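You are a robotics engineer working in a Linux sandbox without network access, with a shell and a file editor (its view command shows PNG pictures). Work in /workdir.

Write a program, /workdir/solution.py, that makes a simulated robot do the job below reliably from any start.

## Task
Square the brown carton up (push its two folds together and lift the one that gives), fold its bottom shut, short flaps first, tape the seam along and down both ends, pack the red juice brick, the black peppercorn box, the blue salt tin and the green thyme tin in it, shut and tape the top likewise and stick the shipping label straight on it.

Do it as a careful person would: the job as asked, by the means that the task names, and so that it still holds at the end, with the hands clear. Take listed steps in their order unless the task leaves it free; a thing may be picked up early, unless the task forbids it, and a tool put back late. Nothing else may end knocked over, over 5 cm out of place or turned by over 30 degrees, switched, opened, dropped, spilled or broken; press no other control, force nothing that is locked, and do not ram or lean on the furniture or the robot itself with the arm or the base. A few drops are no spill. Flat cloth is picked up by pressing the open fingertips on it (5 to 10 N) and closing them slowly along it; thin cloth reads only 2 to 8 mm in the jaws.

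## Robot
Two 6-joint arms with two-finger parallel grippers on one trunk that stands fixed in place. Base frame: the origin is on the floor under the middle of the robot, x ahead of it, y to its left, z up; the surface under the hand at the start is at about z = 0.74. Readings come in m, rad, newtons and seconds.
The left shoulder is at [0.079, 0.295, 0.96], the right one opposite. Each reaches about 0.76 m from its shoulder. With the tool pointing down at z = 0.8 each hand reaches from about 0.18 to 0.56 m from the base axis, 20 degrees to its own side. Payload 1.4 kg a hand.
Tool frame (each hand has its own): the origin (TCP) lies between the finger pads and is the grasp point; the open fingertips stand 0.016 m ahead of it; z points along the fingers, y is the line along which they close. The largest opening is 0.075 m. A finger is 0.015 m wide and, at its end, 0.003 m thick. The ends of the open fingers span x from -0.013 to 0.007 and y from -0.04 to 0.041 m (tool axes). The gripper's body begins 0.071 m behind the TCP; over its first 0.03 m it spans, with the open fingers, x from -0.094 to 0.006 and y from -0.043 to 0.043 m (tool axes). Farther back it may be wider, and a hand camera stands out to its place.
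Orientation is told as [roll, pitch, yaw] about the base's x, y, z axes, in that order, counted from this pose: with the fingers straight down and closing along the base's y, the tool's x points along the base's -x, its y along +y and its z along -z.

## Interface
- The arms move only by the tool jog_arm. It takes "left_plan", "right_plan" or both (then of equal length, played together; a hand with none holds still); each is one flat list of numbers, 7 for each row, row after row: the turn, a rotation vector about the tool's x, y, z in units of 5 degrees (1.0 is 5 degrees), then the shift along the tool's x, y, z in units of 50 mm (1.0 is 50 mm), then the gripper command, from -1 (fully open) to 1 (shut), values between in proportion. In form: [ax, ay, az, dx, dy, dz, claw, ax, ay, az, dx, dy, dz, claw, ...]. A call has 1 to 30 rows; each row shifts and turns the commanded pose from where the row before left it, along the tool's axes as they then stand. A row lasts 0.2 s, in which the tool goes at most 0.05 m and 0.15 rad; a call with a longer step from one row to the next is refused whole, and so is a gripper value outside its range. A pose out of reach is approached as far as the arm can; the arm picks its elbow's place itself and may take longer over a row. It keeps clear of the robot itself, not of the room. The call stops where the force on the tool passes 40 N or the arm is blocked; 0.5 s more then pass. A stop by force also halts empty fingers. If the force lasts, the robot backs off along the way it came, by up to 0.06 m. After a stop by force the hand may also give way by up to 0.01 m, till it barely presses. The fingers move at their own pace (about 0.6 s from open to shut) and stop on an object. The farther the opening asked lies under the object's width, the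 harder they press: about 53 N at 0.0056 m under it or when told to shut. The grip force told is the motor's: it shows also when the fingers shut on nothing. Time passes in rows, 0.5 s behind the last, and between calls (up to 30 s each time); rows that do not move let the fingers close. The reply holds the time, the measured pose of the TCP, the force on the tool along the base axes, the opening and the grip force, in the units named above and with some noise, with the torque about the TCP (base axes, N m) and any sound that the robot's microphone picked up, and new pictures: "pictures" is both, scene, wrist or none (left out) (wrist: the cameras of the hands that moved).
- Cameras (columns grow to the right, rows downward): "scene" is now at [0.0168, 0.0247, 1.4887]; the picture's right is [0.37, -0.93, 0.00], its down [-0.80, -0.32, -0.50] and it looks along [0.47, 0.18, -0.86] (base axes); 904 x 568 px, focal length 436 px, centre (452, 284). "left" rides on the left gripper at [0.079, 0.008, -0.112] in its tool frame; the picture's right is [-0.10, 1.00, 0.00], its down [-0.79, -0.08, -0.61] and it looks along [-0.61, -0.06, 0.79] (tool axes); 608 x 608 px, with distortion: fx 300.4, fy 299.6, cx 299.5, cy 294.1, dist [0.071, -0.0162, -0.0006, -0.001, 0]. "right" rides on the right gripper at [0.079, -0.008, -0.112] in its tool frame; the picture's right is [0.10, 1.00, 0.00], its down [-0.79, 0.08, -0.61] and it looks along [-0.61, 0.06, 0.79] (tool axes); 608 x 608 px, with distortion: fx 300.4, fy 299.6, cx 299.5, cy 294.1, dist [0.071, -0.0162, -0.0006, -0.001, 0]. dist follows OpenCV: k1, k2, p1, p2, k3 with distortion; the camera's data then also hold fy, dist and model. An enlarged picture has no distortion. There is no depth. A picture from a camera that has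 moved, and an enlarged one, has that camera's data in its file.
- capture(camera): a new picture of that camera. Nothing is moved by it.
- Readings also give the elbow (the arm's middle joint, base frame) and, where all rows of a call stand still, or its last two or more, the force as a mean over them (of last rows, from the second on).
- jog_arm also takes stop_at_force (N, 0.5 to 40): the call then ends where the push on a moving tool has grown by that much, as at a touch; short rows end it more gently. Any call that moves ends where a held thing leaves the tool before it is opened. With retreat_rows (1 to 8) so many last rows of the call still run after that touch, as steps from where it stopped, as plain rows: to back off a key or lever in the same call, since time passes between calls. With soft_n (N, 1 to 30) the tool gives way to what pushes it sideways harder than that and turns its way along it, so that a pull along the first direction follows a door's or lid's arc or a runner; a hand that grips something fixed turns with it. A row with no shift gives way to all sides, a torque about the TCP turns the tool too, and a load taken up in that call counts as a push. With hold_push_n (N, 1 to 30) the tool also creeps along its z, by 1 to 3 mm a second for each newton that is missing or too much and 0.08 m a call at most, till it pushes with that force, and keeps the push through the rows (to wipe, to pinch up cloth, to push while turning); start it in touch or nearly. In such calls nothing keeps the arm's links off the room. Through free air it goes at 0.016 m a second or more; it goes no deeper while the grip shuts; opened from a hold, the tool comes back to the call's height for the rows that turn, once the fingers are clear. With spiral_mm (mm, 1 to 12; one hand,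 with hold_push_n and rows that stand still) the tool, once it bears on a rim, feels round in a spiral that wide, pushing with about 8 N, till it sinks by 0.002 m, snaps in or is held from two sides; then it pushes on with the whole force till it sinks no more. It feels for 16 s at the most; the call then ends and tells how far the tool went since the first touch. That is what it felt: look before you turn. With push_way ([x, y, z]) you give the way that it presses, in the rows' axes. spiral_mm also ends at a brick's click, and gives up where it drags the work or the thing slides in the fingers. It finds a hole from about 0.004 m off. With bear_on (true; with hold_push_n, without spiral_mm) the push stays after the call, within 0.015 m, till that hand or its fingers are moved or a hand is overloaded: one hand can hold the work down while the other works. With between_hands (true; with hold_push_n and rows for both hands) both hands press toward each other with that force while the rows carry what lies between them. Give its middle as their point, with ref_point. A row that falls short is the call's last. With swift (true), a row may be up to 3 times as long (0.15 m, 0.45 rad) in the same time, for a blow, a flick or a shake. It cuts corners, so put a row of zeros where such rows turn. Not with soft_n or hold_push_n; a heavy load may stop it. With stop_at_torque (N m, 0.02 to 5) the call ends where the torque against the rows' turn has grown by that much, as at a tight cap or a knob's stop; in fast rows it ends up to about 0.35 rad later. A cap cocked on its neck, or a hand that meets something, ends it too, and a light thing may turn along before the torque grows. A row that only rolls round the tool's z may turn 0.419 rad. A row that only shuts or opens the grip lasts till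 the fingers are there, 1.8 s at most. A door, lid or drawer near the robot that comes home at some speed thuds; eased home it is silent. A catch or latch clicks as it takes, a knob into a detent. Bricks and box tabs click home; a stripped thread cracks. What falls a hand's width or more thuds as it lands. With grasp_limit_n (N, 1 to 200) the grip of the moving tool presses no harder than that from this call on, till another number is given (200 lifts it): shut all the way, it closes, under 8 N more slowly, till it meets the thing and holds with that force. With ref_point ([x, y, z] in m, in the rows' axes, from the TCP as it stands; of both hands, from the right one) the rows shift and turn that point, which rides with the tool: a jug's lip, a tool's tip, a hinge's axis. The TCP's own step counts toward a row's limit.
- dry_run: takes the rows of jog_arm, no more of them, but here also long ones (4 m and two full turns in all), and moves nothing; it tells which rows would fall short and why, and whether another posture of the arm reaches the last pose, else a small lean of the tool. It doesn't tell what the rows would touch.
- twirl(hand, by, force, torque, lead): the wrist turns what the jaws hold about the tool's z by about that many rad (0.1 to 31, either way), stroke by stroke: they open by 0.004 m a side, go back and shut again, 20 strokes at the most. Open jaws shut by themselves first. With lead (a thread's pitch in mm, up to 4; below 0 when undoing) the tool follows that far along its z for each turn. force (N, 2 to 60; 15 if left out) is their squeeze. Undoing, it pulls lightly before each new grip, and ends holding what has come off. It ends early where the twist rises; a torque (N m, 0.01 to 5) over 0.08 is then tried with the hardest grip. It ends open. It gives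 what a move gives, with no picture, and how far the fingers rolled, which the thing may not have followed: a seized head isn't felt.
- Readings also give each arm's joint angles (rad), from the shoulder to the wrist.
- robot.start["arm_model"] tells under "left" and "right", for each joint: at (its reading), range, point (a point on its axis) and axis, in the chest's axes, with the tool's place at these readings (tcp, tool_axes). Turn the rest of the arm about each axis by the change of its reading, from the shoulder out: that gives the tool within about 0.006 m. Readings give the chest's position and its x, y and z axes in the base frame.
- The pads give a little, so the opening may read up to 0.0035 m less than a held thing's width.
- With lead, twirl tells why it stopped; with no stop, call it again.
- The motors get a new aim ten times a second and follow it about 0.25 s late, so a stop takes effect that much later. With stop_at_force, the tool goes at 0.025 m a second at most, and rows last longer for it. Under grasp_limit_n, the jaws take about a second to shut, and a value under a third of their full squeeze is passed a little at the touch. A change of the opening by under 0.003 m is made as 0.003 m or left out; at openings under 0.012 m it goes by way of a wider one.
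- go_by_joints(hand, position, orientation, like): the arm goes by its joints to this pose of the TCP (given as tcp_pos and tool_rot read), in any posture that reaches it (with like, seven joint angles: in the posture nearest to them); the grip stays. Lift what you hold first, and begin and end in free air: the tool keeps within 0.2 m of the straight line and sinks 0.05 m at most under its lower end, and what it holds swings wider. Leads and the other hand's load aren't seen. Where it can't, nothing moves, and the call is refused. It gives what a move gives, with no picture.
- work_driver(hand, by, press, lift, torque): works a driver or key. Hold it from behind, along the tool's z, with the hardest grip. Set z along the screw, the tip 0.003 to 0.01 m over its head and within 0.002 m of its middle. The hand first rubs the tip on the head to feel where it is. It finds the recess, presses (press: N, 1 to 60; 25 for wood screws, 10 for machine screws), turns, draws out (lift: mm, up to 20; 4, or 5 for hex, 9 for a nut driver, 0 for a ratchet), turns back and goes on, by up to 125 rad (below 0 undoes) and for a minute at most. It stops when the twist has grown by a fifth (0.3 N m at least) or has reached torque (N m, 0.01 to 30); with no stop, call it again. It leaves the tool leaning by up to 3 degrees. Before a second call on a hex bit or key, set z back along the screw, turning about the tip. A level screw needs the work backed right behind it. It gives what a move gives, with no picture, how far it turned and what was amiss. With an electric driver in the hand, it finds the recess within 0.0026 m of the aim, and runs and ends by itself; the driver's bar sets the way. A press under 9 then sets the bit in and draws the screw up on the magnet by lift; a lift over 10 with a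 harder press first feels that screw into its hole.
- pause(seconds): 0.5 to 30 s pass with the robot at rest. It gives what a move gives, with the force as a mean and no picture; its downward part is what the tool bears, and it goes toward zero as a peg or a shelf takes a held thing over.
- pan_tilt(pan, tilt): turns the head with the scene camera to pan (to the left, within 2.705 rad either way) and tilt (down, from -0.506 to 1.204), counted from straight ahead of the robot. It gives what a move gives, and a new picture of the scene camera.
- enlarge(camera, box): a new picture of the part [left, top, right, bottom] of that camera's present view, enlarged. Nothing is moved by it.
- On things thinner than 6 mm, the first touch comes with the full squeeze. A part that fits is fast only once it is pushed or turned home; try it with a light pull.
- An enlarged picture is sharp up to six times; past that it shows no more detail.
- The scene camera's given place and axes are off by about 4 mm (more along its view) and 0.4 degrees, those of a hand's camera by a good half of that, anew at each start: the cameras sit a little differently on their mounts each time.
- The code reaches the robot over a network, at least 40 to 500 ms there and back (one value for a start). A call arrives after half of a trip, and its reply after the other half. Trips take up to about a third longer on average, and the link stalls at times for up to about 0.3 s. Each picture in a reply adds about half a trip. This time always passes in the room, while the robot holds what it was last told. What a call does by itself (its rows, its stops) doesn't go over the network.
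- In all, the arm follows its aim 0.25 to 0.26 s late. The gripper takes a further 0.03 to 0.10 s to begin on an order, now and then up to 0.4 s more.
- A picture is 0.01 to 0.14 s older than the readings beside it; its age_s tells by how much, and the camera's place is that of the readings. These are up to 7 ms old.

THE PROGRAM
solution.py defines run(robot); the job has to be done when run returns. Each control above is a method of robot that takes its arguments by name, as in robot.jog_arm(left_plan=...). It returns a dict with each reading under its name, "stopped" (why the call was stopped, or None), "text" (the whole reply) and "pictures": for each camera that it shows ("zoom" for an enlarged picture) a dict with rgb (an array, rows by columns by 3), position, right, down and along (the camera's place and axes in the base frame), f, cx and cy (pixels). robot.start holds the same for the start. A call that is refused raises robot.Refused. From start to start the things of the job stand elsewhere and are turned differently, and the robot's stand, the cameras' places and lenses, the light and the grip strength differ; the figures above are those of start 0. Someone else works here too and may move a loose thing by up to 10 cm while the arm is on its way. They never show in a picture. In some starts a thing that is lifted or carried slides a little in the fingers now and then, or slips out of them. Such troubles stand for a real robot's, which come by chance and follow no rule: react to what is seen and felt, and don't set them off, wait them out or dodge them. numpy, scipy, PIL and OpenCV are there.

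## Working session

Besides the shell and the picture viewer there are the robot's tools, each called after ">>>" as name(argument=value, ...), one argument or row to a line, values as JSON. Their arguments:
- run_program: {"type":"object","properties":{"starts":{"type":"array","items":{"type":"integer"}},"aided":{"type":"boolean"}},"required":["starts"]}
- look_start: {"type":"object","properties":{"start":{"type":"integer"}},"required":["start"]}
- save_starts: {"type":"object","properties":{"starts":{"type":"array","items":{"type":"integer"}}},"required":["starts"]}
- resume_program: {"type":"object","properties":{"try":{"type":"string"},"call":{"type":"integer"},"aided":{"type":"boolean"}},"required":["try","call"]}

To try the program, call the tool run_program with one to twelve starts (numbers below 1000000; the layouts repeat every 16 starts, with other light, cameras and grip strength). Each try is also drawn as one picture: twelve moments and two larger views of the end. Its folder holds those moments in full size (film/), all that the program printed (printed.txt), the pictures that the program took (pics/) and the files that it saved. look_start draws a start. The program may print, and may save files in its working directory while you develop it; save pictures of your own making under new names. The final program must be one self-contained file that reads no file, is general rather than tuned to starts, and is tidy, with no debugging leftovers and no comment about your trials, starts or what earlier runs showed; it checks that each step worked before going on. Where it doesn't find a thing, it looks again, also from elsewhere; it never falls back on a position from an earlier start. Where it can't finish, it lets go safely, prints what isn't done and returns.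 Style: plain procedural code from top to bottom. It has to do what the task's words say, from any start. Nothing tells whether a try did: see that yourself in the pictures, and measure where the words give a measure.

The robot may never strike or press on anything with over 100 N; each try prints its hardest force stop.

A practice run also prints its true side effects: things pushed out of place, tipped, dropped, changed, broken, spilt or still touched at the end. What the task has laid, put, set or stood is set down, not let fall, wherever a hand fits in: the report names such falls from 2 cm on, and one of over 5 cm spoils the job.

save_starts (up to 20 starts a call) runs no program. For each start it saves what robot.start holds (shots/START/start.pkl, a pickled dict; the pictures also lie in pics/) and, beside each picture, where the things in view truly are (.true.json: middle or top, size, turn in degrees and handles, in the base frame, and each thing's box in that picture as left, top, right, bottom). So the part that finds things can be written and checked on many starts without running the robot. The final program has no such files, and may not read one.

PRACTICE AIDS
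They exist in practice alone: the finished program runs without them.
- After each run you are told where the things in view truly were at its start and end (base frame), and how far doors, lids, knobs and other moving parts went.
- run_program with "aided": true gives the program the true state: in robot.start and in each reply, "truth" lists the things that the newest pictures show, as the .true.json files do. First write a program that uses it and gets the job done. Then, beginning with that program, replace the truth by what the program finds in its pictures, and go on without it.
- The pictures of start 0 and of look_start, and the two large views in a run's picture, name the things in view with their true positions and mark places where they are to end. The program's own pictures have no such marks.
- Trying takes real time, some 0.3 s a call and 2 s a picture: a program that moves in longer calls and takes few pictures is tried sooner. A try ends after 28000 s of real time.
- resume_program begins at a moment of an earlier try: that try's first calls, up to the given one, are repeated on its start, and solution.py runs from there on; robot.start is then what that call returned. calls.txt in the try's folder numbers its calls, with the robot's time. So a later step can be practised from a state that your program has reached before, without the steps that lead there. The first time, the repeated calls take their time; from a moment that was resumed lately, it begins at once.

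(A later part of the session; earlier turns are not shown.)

```bash
cd /workdir; cat src/f_fold.py
```

```text
# ---- carrying the carton by a flap
def upper_end(K): return int(K[2, 2] > 0)
def carton_path(K, goal):
    """The carton's frames on its way between two places, lifted only if it is to be tipped, and a rating of the room that it has."""
    shape = S['skew'], S['flaps']
    tipped = norm(K[2, :3] - goal[2, :3]) > 0.5; swung = [shifted(goal, sway * goal[:3, 1]) for sway in (-0.04, 0.04) if tipped and abs(goal[2, 2]) > 0.7]
    path = [K] + [shifted(resting(between(K, goal, t), *shape), (0.02 if tipped else 0.002) * Z) for t in np.linspace(0, 1, 7)] + [goal]
    return path, min([clearance(panels(T, *shape)) for T in path[2::2] + swung] + [inside(at(goal, CORNERS * V(0.065, 0.04, 0.03)))]) / 0.02
def landing(goal):
    """This frame for the carton, or one beside it that is wholly on the table if the carton is tipped on its way there."""
    tipped = norm(S['K'][2, :3] - goal[2, :3]) > 0.5
    return shifted(goal, tipped * max(0.005 - inside(at(goal, CORNERS * V(LENGTH, WIDTH, HEIGHT) / 2)), 0) * S['at']['table'][:3, 0])
def carry_ways(goal, end):
    """The best pinch of each hand on each flap of one end, for the carton's way to this frame."""
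    K = S['K']; skew, flaps = S['skew'], S['flaps']; goal = landing(goal); boards = panels(np.eye(4), skew, flaps); path, room = carton_path(K, goal)
    frames = np.array([K] + path + [goal]); moving = stages([(T, skew, flaps) for T in frames])
    for k in range(4 + 4 * end, 8 + 4 * end):
        F, half = boards[k]
        def way(*how):
            T = pinch(half[0], *how); back = shifted(T, -0.05 * T[:3, 2])
            return F @ np.array([back] + [T] * len(path) + [back])
        options = ways(way, (1, -1), (45, 60, 30, 75, 15, 90, 0, 105, -15), (0, 0.025, 0.05), (1, -1))
        for hand in HANDS:
            poses, rating = pick(hand, frames, options, 0.012, width=0.03, skip=['arm'], carton=moving[:k] + moving[k + 1:])
            yield poses, min(room, rating) - 0.1 * (flaps[end, k % 4] > -20 * D) - 0.3 * (flaps[end, k % 4] > 15 * D) - 5 * (flaps[end, k % 4] > 56 * D), hand
def move_carton(goal, end):
    """Pinch a flap of one end, and carry the carton to this frame."""
    (near, grip, *way, down, off), _, hand = best(max(carry_ways(goal, end), key=lambda w: w[1]))[0]
    P('  move', hand, np.round(goal[:3, 3], 3), round(heading(goal[:3, 0]) / D), round(_, 2))  # dev
    pinch_flap(hand, near, grip); go(hand, *way); feel_flap(hand); go(hand, down, speed=0.05); servo(hand, down, limit=5); jaws(hand, 0.03)
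    loc(np.eye(4), 'down')  # dev
    set_carton(landing(goal), S['skew'], S['flaps']); go(hand, off, speed=0.06)
def bring(goal, slack=1):
    """Bring the standing carton into this frame, unless it is there within so many times the usual."""
    def there(k=1): return S['K'][2, 2] * goal[2, 2] > 0.7 and norm((S['K'] - goal)[:3, 3]) < 0.02 * k and norm((S['K'] - goal)[:3, 0]) < 7 * D * k
    if not there(slack): persist(lambda: move_carton(goal, upper_end(goal)), lambda: measure(4, 6) and there(), 4)
def work(step, done, strict=False):
    """Do a step on the standing carton, which is first brought back to its spot if it has drifted far, or if a try has failed."""
    tries = iter(((2, 0), (0.6, -0.7), (1, -0.7), (1, -0.7)))
    def placed_step():
        slack, least = next(tries)
        if S['flaps'][upper_end(S['K'])].min() < 56 * D: attempt(bring, S['spot'], slack)
        S['least'] = least; step()
    persist(placed_step, done, 4, strict)
def standing(x, y, turn, end):
    """The frame of the carton standing with this end up."""
    return resting(frame(rz(turn) @ rx(np.pi * (1 - end)), V(x, y, 1)), S['skew'], S['flaps'])
# ---- folding the flaps of the upper end
def hinge(K, i, way=1):
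    """The frame at the middle of an upper flap's hinge: z up, and x inward, or outward for the other way."""
    T, half = panels(K, S['skew'])[i]
    return frame(rz(heading(-way * T[:3, 2])), T[:3, 3] + half[1] * Z)
def on_flap(angle, pitch, roll, camera, side, r, width):
    """The pose, in a hinge's frame, in which the outer finger's pad bears on the flap at this angle; the fingers lean inward by pitch, along the hinge by roll."""
    R = ry(-pitch * D) @ rx(roll * D) @ aim_axes(0, 0, camera * D)
    return frame(R, r * V(np.sin(angle), 0, np.cos(angle)) + BOARD / 2 * V(-np.cos(angle), 0, np.sin(angle)) + side * Y + np.sign(R[0, 1]) * R[:, 1] * width / 2)
def sweep(hand, K, i, states, width, r, pitches, rolls, sides, other=None, away=V(-0.04, 0, 0.07), sense=1, room=0.008):
    """The best way for this hand's outer pad to follow an upper flap through these states of the flaps, and its rating."""
    angles = np.array([sense * f[upper_end(K), i] for f in states]); angles[0] -= 9 * D
    def way(pitch, roll, side, camera):
        T = [on_flap(a, p, roll, camera, side, r, width) for a, p in zip(angles, np.interp(angles, angles[[0, -1]], pitch))]
        return [shifted(T[0], V(-0.03, 0, 0.015))] + T + [shifted(T[-1], away)]
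    moving = stages([(K, S['skew'], f) for f in [states[0], *states, states[-1]]])
    return pick(hand, hinge(K, i, sense), ways(way, pitches, rolls, sides, (90, -90)), room, width=width, touch=['carton'], tips=12, skip=['arm'] * (other is None), carton=moving,
                other=None if other is None else ik(OTHER[hand], other)[0])
def sides(K, flaps): return sorted(flaps, key=lambda i: -hinge(K, i)[1, 3])
def states(flaps, end, which, *rows): return [turned(flaps, end, dict(zip(which, np.array(row) * D))) for row in rows]
def follow(K, jobs, steps, hold=None, sense=1):
    """Let each hand lead its flap through these states, harder while it lags; a job is the flap, the way, the jaws' opening and the force."""
    end = upper_end(K)
    for k, f in enumerate(steps):
        inward = {hand: hinge(K, i, sense)[:3, :3] @ V(np.cos(f[end, i]), 0, -sense * np.sin(f[end, i])) for hand, (i, *_) in jobs.items()}; more = dict.fromkeys(jobs, 0)
        for _ in range(4):
            aims = {}
            for hand, (i, W, width, force) in jobs.items():
                F = inward[hand] * (min(force, 1 + 2 * k) + more[hand]); aims[hand] = bear(hand, W[k + 1], F, -np.sign(W[k + 1][:3, 1] @ inward[hand]) * Y * width / 2)
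                if hold is not None: aims[OTHER[hand]] = bear(OTHER[hand], hold, -F * V(1, 1, 0) - 7 * Z)
            play(aims, 0.07)
            loc(K, 'fold')  # dev
            lags = {hand: dot(W[k + 1][:3, 3] - tip(hand), inward[hand]) for hand, (_, W, *_) in jobs.items()}
            if max(lags.values()) < 0.012: break
            more = {hand: more[hand] + 3 * (lags[hand] > 0.012) for hand in jobs}
        if max(lags.values()) > 0.02: raise Failed('a flap is stuck')
def long_flaps(end, degrees): return some_flaps(end, (0, 2), degrees)
def ends(K): return sorted((1, 3), key=lambda i: hinge(K, i)[0, 3])
ROLLS = (0, 15, -15, 30, -30, 45, -45)
# How a pinched short flap goes on under the outer finger from half shut: its angle, the fingers' pitch and their opening.
PRESSES = [[(angle, -54 + (last + 54) * part, width) for angle, part, width in ((64, 0.33, 0.018), (76, 0.67, 0.028), (88, 1, 0.035))] for last in (0, -15, -30)]
def crease_way(hand, K, flaps, i, other=None):
    """The best way for this hand to pinch an upper flap and turn it halfway in, and then to press a short flap down or to leave a long one."""
    end = upper_end(K); short = i % 2; first = [(a, -a, 0) for a in np.linspace(min(flaps[end, i] / D, 45), 54 if short else 58, 5 + 3 * (flaps[end, i] < -20 * D))]
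    endings = PRESSES if short else [[(last, -last, 0)] for last in (74, 70, 66, 62)]
    def clear_of(T): return shifted(T, 0.042 * unit(unit(T[:3, 3] * V(1, 0, 1)) - T[:3, 2] / 2))
    def way(roll, side, camera, k):
        T = [on_flap(angle * D, pitch, roll, camera, side, 0.056, width) for angle, pitch, width in first + endings[k]]
        return [clear_of(T[0])] + T + [shifted(T[-1], V(-0.02, 0, 0.075)) if short else clear_of(T[-1])]
    moving = stages([(K, S['skew'], turned(flaps, end, {i: angle * D})) for angle, *_ in [first[0], *first, *endings[0], [42 if short else 66]]])
    rolls, sides = (ROLLS + (60, -60), (0, 0.02, -0.02, 0.04, -0.04)) if short else ((70, -70, 65, -65, 60, -60, 50, -50, 40, -40), (0.088, -0.088, 0.078, -0.078))
    poses, prices, which = ways(way, rolls, sides, (90, -90), range(len(endings))); options = poses, prices + (not short) * 0.0012 * (np.arange(len(poses)) % 4), which
    return pick(hand, hinge(K, i), options, 0.012, width=0.035 if short else 0.01, touch=['carton'], tips=12, skip=['arm'] * (other is None), other=other, carton=moving)
def pinch_flap(hand, near, grip, width=0.04): travel(hand, near, width); go(hand, grip, speed=0.06); servo(hand, grip, limit=4); grab_flap(hand)
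def turn_flap(hand, i, way, lever):
    """Turn a pinched upper flap along this way, pressing the carton on the table so far inward of the hinge."""
    for T in way:
        point = at(inv(T), at(hinge(S['K'], i), lever, 0, 0)); force = min(7, 0.16 / np.abs(give(hand, ik(hand, T)[0], Z, point)).max())
        if attempt(push, hand, T, -force * Z, point=point): push(hand, T, -0.6 * force * Z, point=point)
        feel_flap(hand)
        loc(S['K'], 'turn')  # dev
def press_down(hand, T, forces, **kw):
    """Press the fingertips down to this pose, harder while they stay above it."""
    for force in forces:
        push(hand, T, -force * Z, **kw)
        loc(S['K'], 'press')  # dev
        if tip(hand)[2] - T[2, 3] < 0.007: return
def set_flaps(angles): set_carton(S['K'], S['skew'], turned(S['flaps'], upper_end(S['K']), {i: a * D for i, a in angles.items()}))
def crease(i):
    """Fold a short upper flap in with one hand, and let it spring back to about half shut."""
    way, _, hand = best(max([(*crease_way(hand, S['K'], S['flaps'], i), hand) for hand in HANDS], key=lambda w: w[1]))[0]
    pinch_flap(hand, *way[:2]); turn_flap(hand, i, way[2:-4], 0.04)
    for T, (_, _, width) in zip(way[-4:-1], PRESSES[0]): press_down(hand, T, (5, 8, 11), widths={hand: width})
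    play({hand: bear(hand, way[-2:-5:-1])}, 0.08); go(hand, way[-1]); set_flaps({i: 45})
def pressing_way(K, i, r, steps, L):
    """The right hand's way over a long flap, onto it at r from its hinge, down with it and off it, through five states of the flaps and clear of these poses of the left hand."""
    angle = steps[0][upper_end(K), i]; on, flat = r * V(np.sin(angle), 0, np.cos(angle)) + 0.002 * Z, V(r, 0, 0.002)
    def way(side, lean, toward, camera): return [tool(lean, toward, camera, p + side * Y) for p in (on + 0.035 * Z, on, flat, flat, V(r - 0.02, 0, 0.07))]
    options = ways(way, (0, 0.025, -0.025, 0.05, -0.05), (8, 18, 28), range(0, 360, 45), (0, 90, 180, -90))
    return pick('right', hinge(K, i), options, 0.012, width=0, touch=['carton'], other=ik('left', L)[0], carton=stages([(K, S['skew'], f) for f in steps]))
def long_flap_ways(K, flaps, i, other=None):
    """The left hand's way to turn a long flap halfway in, and the right hand's ways to press it flat and, before that, to hold the opposite one down if it is folded."""
    end = upper_end(K); k = (i + 2) % 4; now, opposite = flaps[end, [i, k]] / D
    L, rating = crease_way('left', K, turned(flaps, end, {k: 80 * D} if opposite > 20 else {}), i, other); yield L, rating
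    last = np.arccos(unit(at(inv(hinge(K, i)), L[-2][:3, 3]) * V(1, 0, 1))[2]) / D
    yield pressing_way(K, i, 0.056, states(flaps, end, [i], [last], [last], [90], [90], [44]), L[-2:])
    if opposite > 20: yield pressing_way(K, k, 0.046, states(flaps, end, (i, k), (now, opposite), (now, opposite), (now, 90), (last, 90), (last, 60)), L[1:-1:2])
def press_on(R, force):
    travel('right', R[0], 0); servo('right', between(R[0], R[1], 0.6)); push('right', R[1], -force * Z)
def press_off(R): play({'right': bear('right', R[[1, -1]], np.outer((-2, 0), Z))}, 0.06)
def fold_long_flap(i, L, R, opposite=None, leave=None):
    """Turn a long flap halfway in with the left hand; let the right hand leave the flaps that it holds, and press this one flat."""
    lever = 0.02 if S['flaps'][upper_end(S['K']), i] < -20 * D else 0.05; pinch_flap('left', *L[:2])
    if opposite is not None: press_on(opposite, 1); push('right', between(*opposite[1:3], 0.6), -5 * Z); press_down('right', opposite[2], (9, 12))
    turn_flap('left', i, L[2:-2], lever); set_flaps({i: 58})
    if leave is not None: go('right', leave)
    turn_flap('left', i, L[-2:-1], lever); set_flaps({i: 66})
    if opposite is not None: press_off(opposite)
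    press_on(R, 6)
    loc(S['K'], 'both')  # dev
    push('left', L[-2], 0 * Z); jaws('left', 0.014); go('left', L[-1]); press_down('right', R[2], (13, 17, 21)); press_off(R); set_flaps({i: 44, 1: 87, 3: 87})
def locking_ways(K, flaps):
    """The right hand's way down with the far short flap, the left hand's with the near one, and the ways with the left long flap."""
    end = upper_end(K); near, far = ends(K); long = sides(K, (0, 2))[0]; a, b = flaps[end, [near, far]] / D
    steps = states(flaps, end, (near, far), (a, b), (65, b + 3), (80, b + 10), (92, 68), (92, 82), (92, 92))
    way = np.sign(hinge(K, far)[:3, 1] @ hinge(K, long)[:3, 0]); later = states(steps[-1], end, [long], [20], [40], [60])
    R, rating = sweep('right', K, far, steps + later, 0.075, 0.067, [(p, 0) for p in (0, -15)], -way * V(20, 25, 15), way * V(0.034, 0.028), away=0.1 * Z, room=0.004); yield R, rating, steps
    yield sweep('left', K, near, steps, 0.03, 0.05, [(p, p) for p in (45, 55, 35)], ROLLS, way * V(0.012, 0.022), R[4:7])
    yield from long_flap_ways(K, steps[-1], long, ik('right', R[-2:])[0])
def lock_short_flaps():
    """Hold both short flaps down with the right hand's open fingers, and fold the left long flap over them."""
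    K = S['K']; near, far = ends(K); (R, _, steps), (L, _), (turn, _), (press, _) = best(*locking_ways(K, S['flaps']))
    travel('right', R[0], 0.075); travel('left', L[0], 0.03); servo('right', R[1])
    follow(K, {'left': (near, L, 0.03, 5), 'right': (far, R, 0.075, 3)}, steps)
    push('right', R[-2], -4 * Z); go('left', L[-1]); set_carton(K, S['skew'], steps[-1])
    loc(K, 'held')  # dev
    fold_long_flap(sides(K, (0, 2))[0], turn, press, leave=R[-1])
def folded(i, least=30):
    end = upper_end(S['K'])
    return measure(3, some_flaps(end, [i], 12)) and S['flaps'][end, i] > least * D
def shut_long_flaps():
    """Fold each long flap that still stands too steep to be caught for taping."""
    for i in sides(S['K'], (0, 2)):
        if S['flaps'][upper_end(S['K']), i] < 36 * D: work(lambda: fold_long_flap(i, *[way for way, _ in best(*long_flap_ways(S['K'], S['flaps'], i))]), lambda: folded(i, 36))
def shut_end():
    """Fold the upper end shut, short flaps first."""
    end = upper_end(S['K']); left = sides(S['K'], (0, 2))[0]
    for i in ends(S['K']): work(lambda: crease(i), lambda: folded(i))
    mark('creased%d' % end)  # dev
    work(lock_short_flaps, lambda: folded(left) and S['flaps'][end, [1, 3]].min() > 75 * D)
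    mark('locked%d' % end)  # dev
    shut_long_flaps()
# ---- turning the carton over
def clasp(side, way, along):
    """A pose in the carton's frame with the open fingertips on a long wall; the fingers slant a little toward a heading in that wall."""
    z = V(np.cos(way * D), 0, np.sin(way * D)) * np.sin(14 * D) - side * np.cos(14 * D) * Y
    return frame(axes(z, side * Y), V(along, side * (WIDTH / 2 + BOARD + 0.001), 0.01))
def tipping_ways(spot):
    """The carton's way to this place, and on over its far end; and each hand's best clasp for that."""
    K = S['K']; ahead = np.sign(K[0, 0]); square = frame(rz(heading(spot[:3, 0]) - heading(ahead * K[:3, 0])) @ K[:3, :3], V(*spot[:2, 3], K[2, 3]))
    path, room = carton_path(square, resting(square @ frame(ry(-ahead * 90 * D), 0 * Z), S['skew'], S['flaps'])); yield path[-1], room
    for hand, side in zip(HANDS, np.sign(K[1, 1]) * V(1, -1)):
        def way(toward):
            T = clasp(side, toward, -0.03 * ahead); back = shifted(T, side * 0.03 * Y); W = [G @ T for G in path]
            return [frame(W[0][:3, :3], at(K, p[:3, 3])) for p in (back, T)] + W + [path[-1] @ back]
        yield pick(hand, np.eye(4), ways(way, range(0, 360, 10)), 0.012, width=0.04, skip=['arm', 'carton'])
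def tip_over():
    """Take the carton between both hands by its long walls, and lay it on its far end."""
    places = list(itertools.product(np.arange(0.37, 0.52, 0.03), (0, 0.02, -0.02), V(0, 3, -3, 6, -6) * D))
    spot, rating = make_room(lambda T: (r for _, r in tipping_ways(T)), [place(*p) for p in places], [norm(V(x - 0.43, y)) + abs(t) / 2 for x, y, t in places])
    (goal, _), (L, _), (R, _) = best(*tipping_ways(spot))
    P('  tip', np.round(spot[:2, 3], 3), rating)  # dev
    def hold(k, force, speed=0.08):
        F = force * unit((L[k] - R[k])[:3, 3]); play({'left': bear('left', L[k], -F), 'right': bear('right', R[k], F)}, speed)
        loc(np.eye(4), k)  # dev
    travel('left', L[0], 0.04); travel('right', R[0], 0.04)
    for hand, W in zip(HANDS, (L, R)): servo(hand, between(W[0], W[1], 0.5))
    hold(1, 5, 0.03); hold(2, 6, 0.04); hold(2, 9)
    if abs(norm(tip('left') - tip('right')) - WIDTH - 2 * BOARD) > 0.015: raise Failed('the carton is not between the hands')
    for k in range(3, len(L) - 1): hold(k, 9)
    hold(-2, 0, 0.03); play({'left': bear('left', L[-1]), 'right': bear('right', R[-1])}, 0.06)
    set_carton(goal, S['skew'], S['flaps'])
```

```bash
cd /workdir; cat src/d_square.py
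```

```text
# ---- measuring the carton; its frame K is in its middle, with x toward the left wall and z toward the top
def carton_state(): return S['K'], S['skew'], S['flaps']
def set_carton(K, skew, flaps):
    S.update(K=K, skew=skew, flaps=np.array(flaps, float)); S['things']['carton'] = panels(*carton_state())
def stages(states):
    """The carton's boards, each with a frame for every one of these states."""
    return [(np.array([b[0] for b in same]), same[0][1]) for same in zip(*[panels(*state) for state in states])]
def resting(K, skew, flaps):
    """The carton's frame, moved up or down till its lowest corner is on the table."""
    return shifted(K, (TABLE - min(at(T, CORNERS * half)[:, 2].min() for T, half in panels(K, skew, flaps))) * Z)
def sheet():
    """The frame of the lying carton's front wall."""
    K = S['K']
    return place(*at(K, V(np.cos(S['skew']), -np.sin(S['skew']), 0) * WIDTH / 2)[:2], heading(K[:3, 2]))
def fit_carton(pic, K, skew, flaps, give_skew, give_flaps, reaches=(48, 32, 16, 8, 5)):
    """The carton's state near this one that best fits the picture, and the share of its outline that does."""
    def state(x):
        a, T = skew + x[3], slid(K, x)
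        if abs(K[2, 1]) > 0.7: T[2, 3] = TABLE + BOARD + np.sin(a) * WIDTH / 2
        return T, a, flaps + x[4:].reshape(2, 4)
    give_skew = 0.5 if S['taped'].any() else give_skew
    spread = np.r_[0.02, 0.02, 10 * D, give_skew * D, np.where(S['taped'][:, None], 0.01, give_flaps * np.ones((2, 4))).ravel() * D]
    fits = [fit_outline([pic], 'brown', lambda x: solids(panels(*state(x))), V(0, 0, 0, s * give_skew * D, *[0] * 8), spread, reaches, part=0.6) for s in (0, -1, 1)[:1 + 2 * (give_skew > 2)]]
    x, share = max(fits, key=lambda f: f[1]); x[4:] *= (spread[4:] > 3.5 * D) | (np.abs(x[4:]) > 6 * D)
    return state(x), share
RIM = np.array([(x, 1, 0, 1, 0, 0) for x in np.linspace(-0.9, 0.9, 20)] + [(x, y, 0, 0, 1, 0) for x in (-1, 1) for y in np.linspace(-0.5, 0.9, 7)])
def rim_shows(pic, boards, k):
    """How well the free rim of one board lies on steps in brightness, where the other boards don't hide it."""
    T, half = boards[k]; P = at(T, RIM[:, :3] * half); uv = pixel(pic, P); normal = unit(pixel(pic, P + 0.001 * RIM[:, 3:] @ T[:3, :3].T) - uv)[:, ::-1] * (1, -1)
    rays = P[:, None] + unit(pic['T'][:3, 3] - P)[:, None] * np.arange(0.005, 0.2, 0.004)[:, None]
    free = np.min([box_gap(b, rays).min(1) for b in boards[:k] + boards[k + 1:]], 0) > 0.0005
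    (_, one, clear), (_, two, _) = [edges(pic, tone(pic, 'bright'), uv, way * normal, 8) for way in (1, -1)]
    return np.mean(free * clear * (np.minimum(np.maximum(one, two) / 0.3, 1) - 0.4))
def short_flaps(pic, K, skew, flaps):
    """The flaps with the upper short ones put right, as these hardly show in the outline: the near one by its rim, and folded ones by the long flaps on them."""
    end = upper_end(K); near = ends(K)[0]; long = flaps[end, [0, 2]].max() / D
    angle = max(V(-56, -50, -44, -4, 0, 4, 40, 46, 52) * D, key=lambda a: rim_shows(pic, panels(K, skew, turned(flaps, end, {near: a})), 4 + 4 * end + near))
    if long < 20 and abs(angle - flaps[end, near]) > 25 * D: flaps = turned(flaps, end, {near: angle})
    return turned(flaps, end, {i: np.interp(long, (4, 8, 30, 45, 90), (48, 62, 82, 87, 90)) * D for i in (1, 3) if flaps[end, i] > 25 * D})
def carton_picture(K, half):
    """A close-up of the carton, with what else looks brown hidden: the floor, the walls, the tape roll and the red brick."""
    pic = close_up(K[:3, 3], half); behind = solids([(S['at']['table'] @ offset(0, -0.2, 0), TOP[1] + 0.2 * Y), S['things']['leaflet'][0]])
    pic['hidden'] |= 1 - paint(pic, behind) | paint(pic, [body for name in ('gun', 'red juice brick') for body in solids(S['things'].get(name, [])[:1])])
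    return pic
def carton_shows(guesses, skew, flaps):
    """Fit the carton's place, its skew and its flaps to a close-up, these within about so many degrees of one of the guesses; gives whether it fits."""
    pic = carton_picture(S['K'], 0.22)
    fits = [fit_carton(pic, *guess, skew, flaps) for guess in guesses]; state, share = fits[np.argmax([f[1] - 0.01 * k for k, f in enumerate(fits)])]
    P('  shares', np.round([f[1] for f in fits], 2))  # dev
    wide = carton_picture(S['K'], 0.4) if share < 0.7 else None
    for K, *shape in guesses if share < 0.7 else []:
        bodies = solids(panels(np.eye(4), *shape))
        K = max((refine([wide], 'brown', bodies, slid(K, x), 0.035) for x in itertools.product(V(0, -0.07, 0.07), V(0, -0.07, 0.07), V(0, -25, 25) * D)), key=lambda f: f[1])[0]
        pic = carton_picture(K, 0.22); state, share = max((state, share), fit_carton(pic, K, *shape, skew, flaps), key=lambda f: f[1])
    for i in (0, 2, 1, 3) * 2:
        K, a, f = state; end = int(K[2, 2] > 0.7)
        if share > 0.74 or S['taped'][end]: break
        fits = [fit_carton(pic, K, a, turned(f, end, {i: angle * D}), 1, 4, (10, 5)) for angle in range(-60, 91 if i % 2 else 46, 15)]
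        state, share = max([(state, share), *[fit for fit in fits if fit[1] > share + 0.02]], key=lambda fit: fit[1] + 0.3 * rim_shows(pic, panels(*fit[0]), 4 + 4 * end + i))
    if share > 0.55: set_carton(*state[:2], short_flaps(pic, *state) if abs(state[0][2, 2]) > 0.7 else state[2])
    report('measured %.2f' % share, pic)  # dev
    return share > 0.55
def measure(skew=1, flaps=1):
    """Look at the carton, also with the head turned if need be, and then at the loose things."""
    park(); guesses = [carton_state()] + S.pop('before', [])
    for turn in (0, 0.35, -0.35):
        if turn: turn_head(heading(S['K'][:3, 3]) + turn, 1.1)
        if carton_shows(guesses, skew + 10 * abs(turn), flaps + 20 * abs(turn)): break
    else: raise Failed('the carton cannot be made out')
    if turn: turn_head(S['pan'])
    watch()
    return True
def let_go():
    """Take the force off the empty hands, open them a little, and draw them back the way that has most room."""
    hands = [hand for hand in HANDS if S['held'][hand] is None]
    for hand in S['adrift']: attempt(settle, hand, joints(hand))
    for hand in hands: attempt(play, {hand: [joints(hand)]}, 0.1, {hand: max(S['width'][hand], min(opening(hand) + 0.012, 0.075))}, grasp_limit_n=200)
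    for hand in hands:
        T = pose(hand)
        if gap(hand, joints(hand), skip=['arm']) > 0.04: continue
        options = ways(lambda back, up: [shifted(T, d * unit(up * Z - back * T[:3, 2])) for d in (0.03, 0.06)], (1, 0.3), (0, 0.5, 1))
        way, rating = pick(hand, np.eye(4), options, 0.005)
        if rating > -100: attempt(go, hand, *way)
    for hand in HANDS:
        if S['taken'][hand]: attempt(put_back, hand)
def attempt(step, *arguments, **named):
    """Do a step; gives what kept it from its end, if anything did."""
    try: step(*arguments, **named)
    except Failed as error:
        P('TROUBLE', error)  # dev
        return str(error)
def persist(step, done, tries=3, strict=False):
    """Do a step till the check after it holds."""
    for _ in range(tries):
        P('STEP', step.__name__, S['n'], round(S['last']['t']))  # dev
        before = carton_state(); trouble = attempt(step); S['before'] = [before]; S.pop('least', None)
        if trouble: let_go()
        good = done(); S.pop('before', None)
        if good and not (trouble and strict): return
    raise Failed(trouble or 'the check after it failed')
def best(*rated):
    """The ways among these that all can be gone."""
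    if min(r[1] for r in rated) < S.pop('least', -0.7): raise Failed('the hands cannot reach that')
    return rated
# ---- squaring the carton up
def sheet_room(C):
    """The room round the flat carton in this frame, which has to stay on the table."""
    return min(clearance([(C @ SHEET[0], SHEET[1])]), inside(at(C, SHEET[0][:3, 3])) - 0.05)
def sheet_path(C, goal):
    """Frames on the flat carton's way to a goal: straight, or with its turn made at a spot that has room for it."""
    a, b = C @ SHEET[0], goal @ SHEET[0]; need = min(sheet_room(C), 0.012) - 0.002
    def path(spot):
        stops = [a, b] if spot is None else [a, frame(a[:3, :3], spot), frame(b[:3, :3], spot), b]
        count = lambda u, v: int(max(norm(u[:3, 3] - v[:3, 3]) / 0.02, norm(logm(u[:3, :3].T @ v[:3, :3])) / 0.1)) + 2
        return [C] + [between(u, v, t) @ inv(SHEET[0]) for u, v in zip(stops, stops[1:]) for t in np.linspace(0, 1, count(u, v))[1:]]
    spots = spread_over(a, V(0.24, 0.24), 0.03); prices = norm(spots - a[:3, 3]) + norm(spots - b[:3, 3])
    spot, rating = search(lambda p: (1 + (sheet_room(T) - need) / 0.01 for T in path(p)[::-1]), [None, *spots], np.r_[0, prices])
    return path(spot), rating
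def dragging_ways(path):
    """For each hand, the best way for its open fingertips to ride on the flat carton through these frames."""
    frames = np.array([path[0], *path, path[-1]]); heights = [0.05] + [0.011] * len(path) + [0.05]; other = None
    spots = [V(x, y, 0) for x in (-0.09, 0, 0.09) for y in (0.065, -0.03, -0.12, -0.21)]; left = lambda p: at(path[len(path) // 2], p)[1]
    for hand in ('right', 'left'):
        spots = sorted(spots, key=left, reverse=hand == 'left'); turn = -heading(frames[len(path) // 2][:3, 0]) / D
        options = ways(lambda p, lean, toward: [tool(lean, turn + toward, 180, *p[:2], z) for z in heights], spots[:6], (0, 14), (40,) if hand == 'right' else (-40,))
        W, rating = pick(hand, frames, options, 0.015, width=0.05, touch=['table'], skip=['carton'] + ['arm'] * (other is None), other=other)
        other = ik(hand, W[::2])[0]
        yield W, rating
def drag(path):
    """Drag the flat carton along this path under both hands' fingertips, as far as they can follow it."""
    count, rating = search(lambda n: (r for _, r in dragging_ways(path[:n])), range(len(path), 1, -1), np.linspace(0, 1, len(path) - 1))
    riders = {hand: W for hand, (W, rating) in zip(('right', 'left'), best(*dragging_ways(path[:count])))}
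    for hand, W in riders.items(): travel(hand, W[0], 0.05)
    for hand, W in riders.items(): servo(hand, shifted(W[1], 0.012 * Z))
    play({hand: bear(hand, W[1], -6 * Z) for hand, W in riders.items()}, 0.05)
    play({hand: bear(hand, W[2:-1], -6 * Z + 2.5 * unit(np.diff(W[1:-1, :3, 3], axis=0) + 1e-6)) for hand, W in riders.items()}, 0.05)
    loc(path[count - 1], 'dragged')  # dev
    play({hand: bear(hand, W[-2:]) for hand, W in riders.items()}, 0.08)
    set_carton(lying(path[count - 1], S['skew']), S['skew'], S['flaps'])
def pinch(half, side, slant, along, flip):
    """A pose in a flap's frame with the jaws near its corner, slanted from along the hinge toward the hinge."""
    z = V(-side * np.cos(slant * D), -np.sin(slant * D), 0)
    return frame(axes(z, np.cross(z, Z) * flip), V(side * (half - 0.018 - along), FLAP / 2 - 0.018, 0) + 0.012 * z)
def feel_flap(hand):
    if not 0.001 < opening(hand) < 0.006: raise Failed('the flap is not in the hand')
def grab_flap(hand): jaws(hand, 0); feel_flap(hand)
def turned(flaps, end, angles):
    flaps = flaps.copy()
    for i, a in angles.items(): flaps[end, i] = a
    return flaps
def raised(C, skew, angle=88):
    """The lying carton's state with these degrees of skew, and the back bottom flap raised by so many."""
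    return lying(C, skew * D), skew * D, turned(S['flaps'], 0, {2: -angle * D})
def back_flap(*state): return panels(*raised(*state))[6][0]
def flap_edge(angle): return V(0.003 - HEIGHT / 2 - FLAP * np.cos(angle * D), -0.2, 0.006 + FLAP * np.sin(angle * D))
def from_below(R, p): return frame(R, p + np.sign(R[2, 1]) * R[:, 1] * 0.02)
def opening_ways(C):
    """The right hand's way under the back flap and over with it, and the left hand's onto the back wall, onto the front flap, and to the left fold."""
    flaps = [back_flap(np.eye(4), *state) for state in ((2, 42), (2, 65), (2,), (30,), (60,), (85,), (105,), (120,), (135,), (88, 45))]
    def way(flip, toward, slant, lean):
        R = aim_axes(lean * D, toward * D, (toward + 90 * flip) * D); grip = pinch(0, -1, slant, 0.032, flip) @ offset(0, 0, -0.002)
        return [from_below(R, p) for p in (V(-0.145, -0.2, 0.04), V(-0.145, -0.2, 0), flap_edge(42))] + [F @ grip for F in flaps] + [flaps[-1] @ grip @ offset(0, 0, -0.045)]
    W, rating = pick('right', C, ways(way, (1, -1), (0, 12, -12, 24), (90, 78, 102, 66, 114, 126), (48, 54)), 0.015, width=0.04, touch=['table'], skip=['arm', 'carton']); Q = ik('right', W)[0]
    yield W, rating
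    presses = ways(lambda y, lean, toward, camera: [tool(lean, toward, camera, -0.015, y, z) for z in (0.05, 0.011)], (-0.1, -0.085, -0.07), (12, 20, 26), (-60, -30, -90), (180, 135, -135, 90, -90))
    yield pick('left', C, presses, 0.02, width=0.04, touch=['table'], skip=['carton'], other=[*Q[:4], ik('right', shifted(W[2], C[:3, :3] @ V(0.02, 0.005, 0.02)))[0]])
    pins = ways(lambda x, y, lean, toward, camera: [tool(lean, toward, camera, x, y, 0.004) @ offset(0, 0, -back) for back in (0.09, 0, 0, 0, 0, 0, 0, 0.09)], (-0.098, -0.108), (-0.07, -0.064), (48, 54, 42), (0, -12, -24, 12), (90, -90))
    yield pick('left', C, pins, 0.008, width=0, touch=['table', 'carton'], other=Q[5:10], carton=stages([raised(C, skew) for skew in (2, 2, 15, 30, 45, 75, 102, 58)]))
    stops = ways(lambda lean, toward, camera, x: [tool(lean, toward, camera, x, 0.114 + y, z) for y, z in ((0.03, 0.07), (0, 0), (0.05, 0.08))], (45, 50, 40), (-90, -75, -60, -45), (-90, -120, 180), (-0.03, 0, -0.06))
    yield pick('left', C, stops, 0.008, width=0, touch=['table', 'carton'], other=Q[7:10], carton=stages([raised(C, skew) for skew in (58, 102, 102)]))
def opening_rating(C):
    yield min(sheet_room(C), inside(at(C, [(-0.14, -0.2, 0), (-0.11, -0.07, 0), (-0.06, 0.115, 0)]))) / 0.015
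    yield from (clearance(panels(*raised(C, skew))) / 0.015 for skew in (135, 90))
    yield from (r for _, r in opening_ways(C))
def opening_spots():
    """The frames that the flat carton may be opened in, and their prices."""
    C = sheet(); spots = [C] + [place(*p) for p in itertools.product(np.arange(0.42, 0.57, 0.02), np.arange(-0.13, 0.13, 0.025), np.arange(-32, 33, 8) * D)]
    return spots, np.array([0] + [0.3 + 0.5 * norm((T - C)[:3, 3]) + 0.1 * norm(T[:3, 0] - C[:3, 0]) + 2 * abs(T[0, 3] - 0.485) for T in spots[1:]])
def flap_is_up(): return S['flaps'][0, 2] < -30 * D
def place_sheet():
    """Bring the lying carton to where both hands can work on it."""
    goal, rating = make_room(opening_rating, *opening_spots())
    P('  opening spot', np.round(goal[:2, 3], 3), round(heading(goal[:3, 0]) / D), round(rating, 2))  # dev
    for moves in range(4):
        if min(opening_rating(sheet())) > min(rating, 0.8) - 0.3 - 0.2 * moves: return
        if S['skew'] > 12 * D or flap_is_up(): move_carton(lying(goal, S['skew']), 0)
        else: drag(sheet_path(sheet(), goal)[0])
        measure()
def raise_flap(C, above, low, grip, up, down):
    """Hold the flat carton down, lift the back flap by its edge, and pinch it; gives the frame in which the carton then lies."""
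    travel('left', up, 0.04); servo('left', shifted(down, 0.012 * Z)); push('left', down, -14 * Z); anchor = tip('left')
    def slip(): return (tip('left') - anchor) * V(1, 1, 0)
    def spot(*p): return from_below(low[:3, :3], at(C, *p) + slip())
    travel('right', above, 0.04); servo('right', shifted(low, 0.012 * Z)); push('right', low, -3 * Z, 0.04); floor = tip('right')[2] - low[2, 3]
    go('right', shifted(low, 0.012 * Z))
    for x in (-0.14, -0.13, -0.12):
        servo('right', spot(x, -0.2, floor + 0.003), speed=0.03, limit=5)
        loc(C, 'slide %.4f' % floor)  # dev
    flat = S['flaps'][0, 2] > -6 * D; push('right', pose('right'), 3.5 * flat * C[:3, 0] - 1.5 * Z)
    error = (C[:3, :3].T @ (tip('right') - spot(flap_edge(0))[:3, 3]) + V(0.003, 0, 0.003)) * V(flat, 0, 1)
    loc(C, 'edge'); P('  error', np.round(error, 4))  # dev
    for angle in (8, 18, 30, 42, 30):
        servo('right', spot(flap_edge(angle) + error + min(angle, 18) * 0.0002 * X), limit=10)
        loc(C, 'flap')  # dev
    moved = slip() + C[:3, 0] * error[0]; servo('right', shifted(grip, moved), limit=6); grab_flap('right')
    C = shifted(C, moved); set_carton(*raised(C, 2, 42)); lift_off('left', shifted(down, slip()))
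    return C
def lead(C, grip, skew, force, way):
    """Take the pinched back wall to this skew with this force, and with more of it along this way while it lags."""
    T = back_flap(C, skew) @ grip; A = C[:3, :3]
    for more in (0, 2, 4, 6, 8):
        push('right', T, A @ (force + more * way), 0.08); feel_flap('right')
        loc(C, 'lead %d %d' % (skew, more))  # dev
        if dot(T[:3, 3] - tip('right'), A @ along_arc(skew)) < 0.01: return
    raise Failed('the walls do not give')
def along_arc(skew): return V(0, np.sin(skew * D), np.cos(skew * D))
def lift_wall(C, grip, skew, near, pin):
    """Pin the front flap on the table, and lift the back wall, so that the walls part; gives the frame in which the carton then lies."""
    travel('left', near, 0); go('left', shifted(pin, 0.012 * Z)); servo('left', shifted(pin, 0.008 * Z), limit=5); push('left', pin, -16 * Z); anchor = tip('left')
    loc(C, 'pinned')  # dev
    for angle in [a for a in (15, 30, 45, 60, 75, 90, 102) if a > skew]:
        play({'left': bear('left', pin, -16 * Z - 4 * np.sin(angle * D) * C[:3, 1]), 'right': bear('right', back_flap(C, angle - 8) @ grip, 4 * C[:3, :3] @ along_arc(angle))}, 0.08)
        lead(shifted(C, (tip('left') - anchor) * V(1, 1, 0)), grip, angle, 5 * along_arc(angle), along_arc(angle))
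    moved = (tip('left') - anchor) * V(1, 1, 0); C = shifted(C, moved); pin = shifted(pin, moved)
    play({'left': bear('left', [pin] * 3, -14 * Z), 'right': bear('right', [back_flap(C, angle) @ grip for angle in (88, 73, 58)])}, 0.08); set_carton(*raised(C, 58))
    loc(C, 'back')  # dev
    push('left', pin, 0 * Z); go('left', shifted(pin, 0.01 * Z), shifted(near, moved))
    return C
def push_folds(C, grip, above, stop, away):
    """Push the upper fold toward the lower one, against the left hand, and press it on over so far that the walls spring back to square."""
    A = C[:3, :3]; travel('left', above, 0); servo('left', shifted(stop, 0.015 * Z)); push('left', stop, A @ V(0, -1, -5)); C = shifted(C, 0.006 * A[:, 1])
    for angle, force in ((72, 4), (88, 6), (102, 8)):
        way = unit(0.085 * Y - (back_flap(np.eye(4), angle) @ grip)[:3, 3] * V(0, 1, 1)); push('left', stop, A @ V(0, -0.5 * force, -5)); lead(C, grip, angle, force * way, way)
    play({'left': bear('left', stop, -A[:, 1]), 'right': bear('right', back_flap(C, 106) @ grip, A @ V(0, 2.2, -12))}, 0.08); go('left', shifted(stop, A @ V(0, 0.015, 0.015)), away)
    set_carton(*raised(C, 106)); park('left')
    for angle in (116, 126): lead(C, grip, angle, V(0, 1, -9), -Z)
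    attempt(lead, C, grip, 133, V(0, 1, -9), -Z); feel_flap('right'); call('pause', seconds=25)
    play({'right': bear('right', [back_flap(C, angle) @ grip for angle in (126, 109, 92)], np.outer((-5, -3, -2), Z))}, 0.08)
    push('right', [back_flap(C, 90, angle) @ grip for angle in (66, 45)], -2 * Z); jaws('right', 0.03); go('right', back_flap(C, 90, 45) @ grip @ offset(0, 0, -0.045))
    set_carton(*raised(C, 92, 45))
def open_carton():
    """Pinch the back flap and turn it upright; lift the back wall by it, and push the two folds together."""
    place_sheet(); C = start = sheet(); skew = S['skew'] / D; W, presses, pins, stops = [way for way, _ in best(*opening_ways(C))]; grip = inv(back_flap(C, 2, 42)) @ W[3]
    if flap_is_up():
        T = back_flap(C, skew, 42) @ grip; pinch_flap('right', T @ offset(0, 0, -0.045), T, 0.055)
    else: C = raise_flap(C, *W[:2], W[3], *presses); travel('left', shifted(pins[0], 0.1 * C[:3, 1] + 0.05 * Z), 0)
    loc(C, 'pinched')  # dev
    for angle in (58, 74, 88):
        T = back_flap(C, skew, angle) @ grip; push('right', T, -6 * Z, point=at(inv(T), at(C, 0, -0.2 + WIDTH * (1 - np.cos(skew * D)), 0)))
        loc(C, 'turn')  # dev
    feel_flap('right'); C = shifted(C, (tip('right') - T[:3, 3]) * V(1, 1, 0)); set_carton(*raised(C, skew))
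    if skew < 50: C = lift_wall(C, grip, skew, *(C @ inv(start) @ pins[:2]))
    push_folds(C, grip, *(C @ inv(start) @ stops))
def squared():
    """Whether the carton is about square, whichever state a try has left it in."""
    guesses = [raised(sheet(), *state) for state in ((90, 45), (55, 45), (25, 45), (2, 45), (2, 20), (2, 0))]; set_carton(*min(guesses, key=lambda guess: abs(guess[1] - S['skew']))); S['before'] = guesses
    return measure(10, some_flaps(0, [2], 10)) and 81 * D < S['skew'] < 103 * D
def some_flaps(end, which, degrees): return turned(np.ones((2, 4)), end, {i: degrees if i in which else 3 for i in range(4)})
def square_up():
    measure(); persist(open_carton, squared, 4)
```

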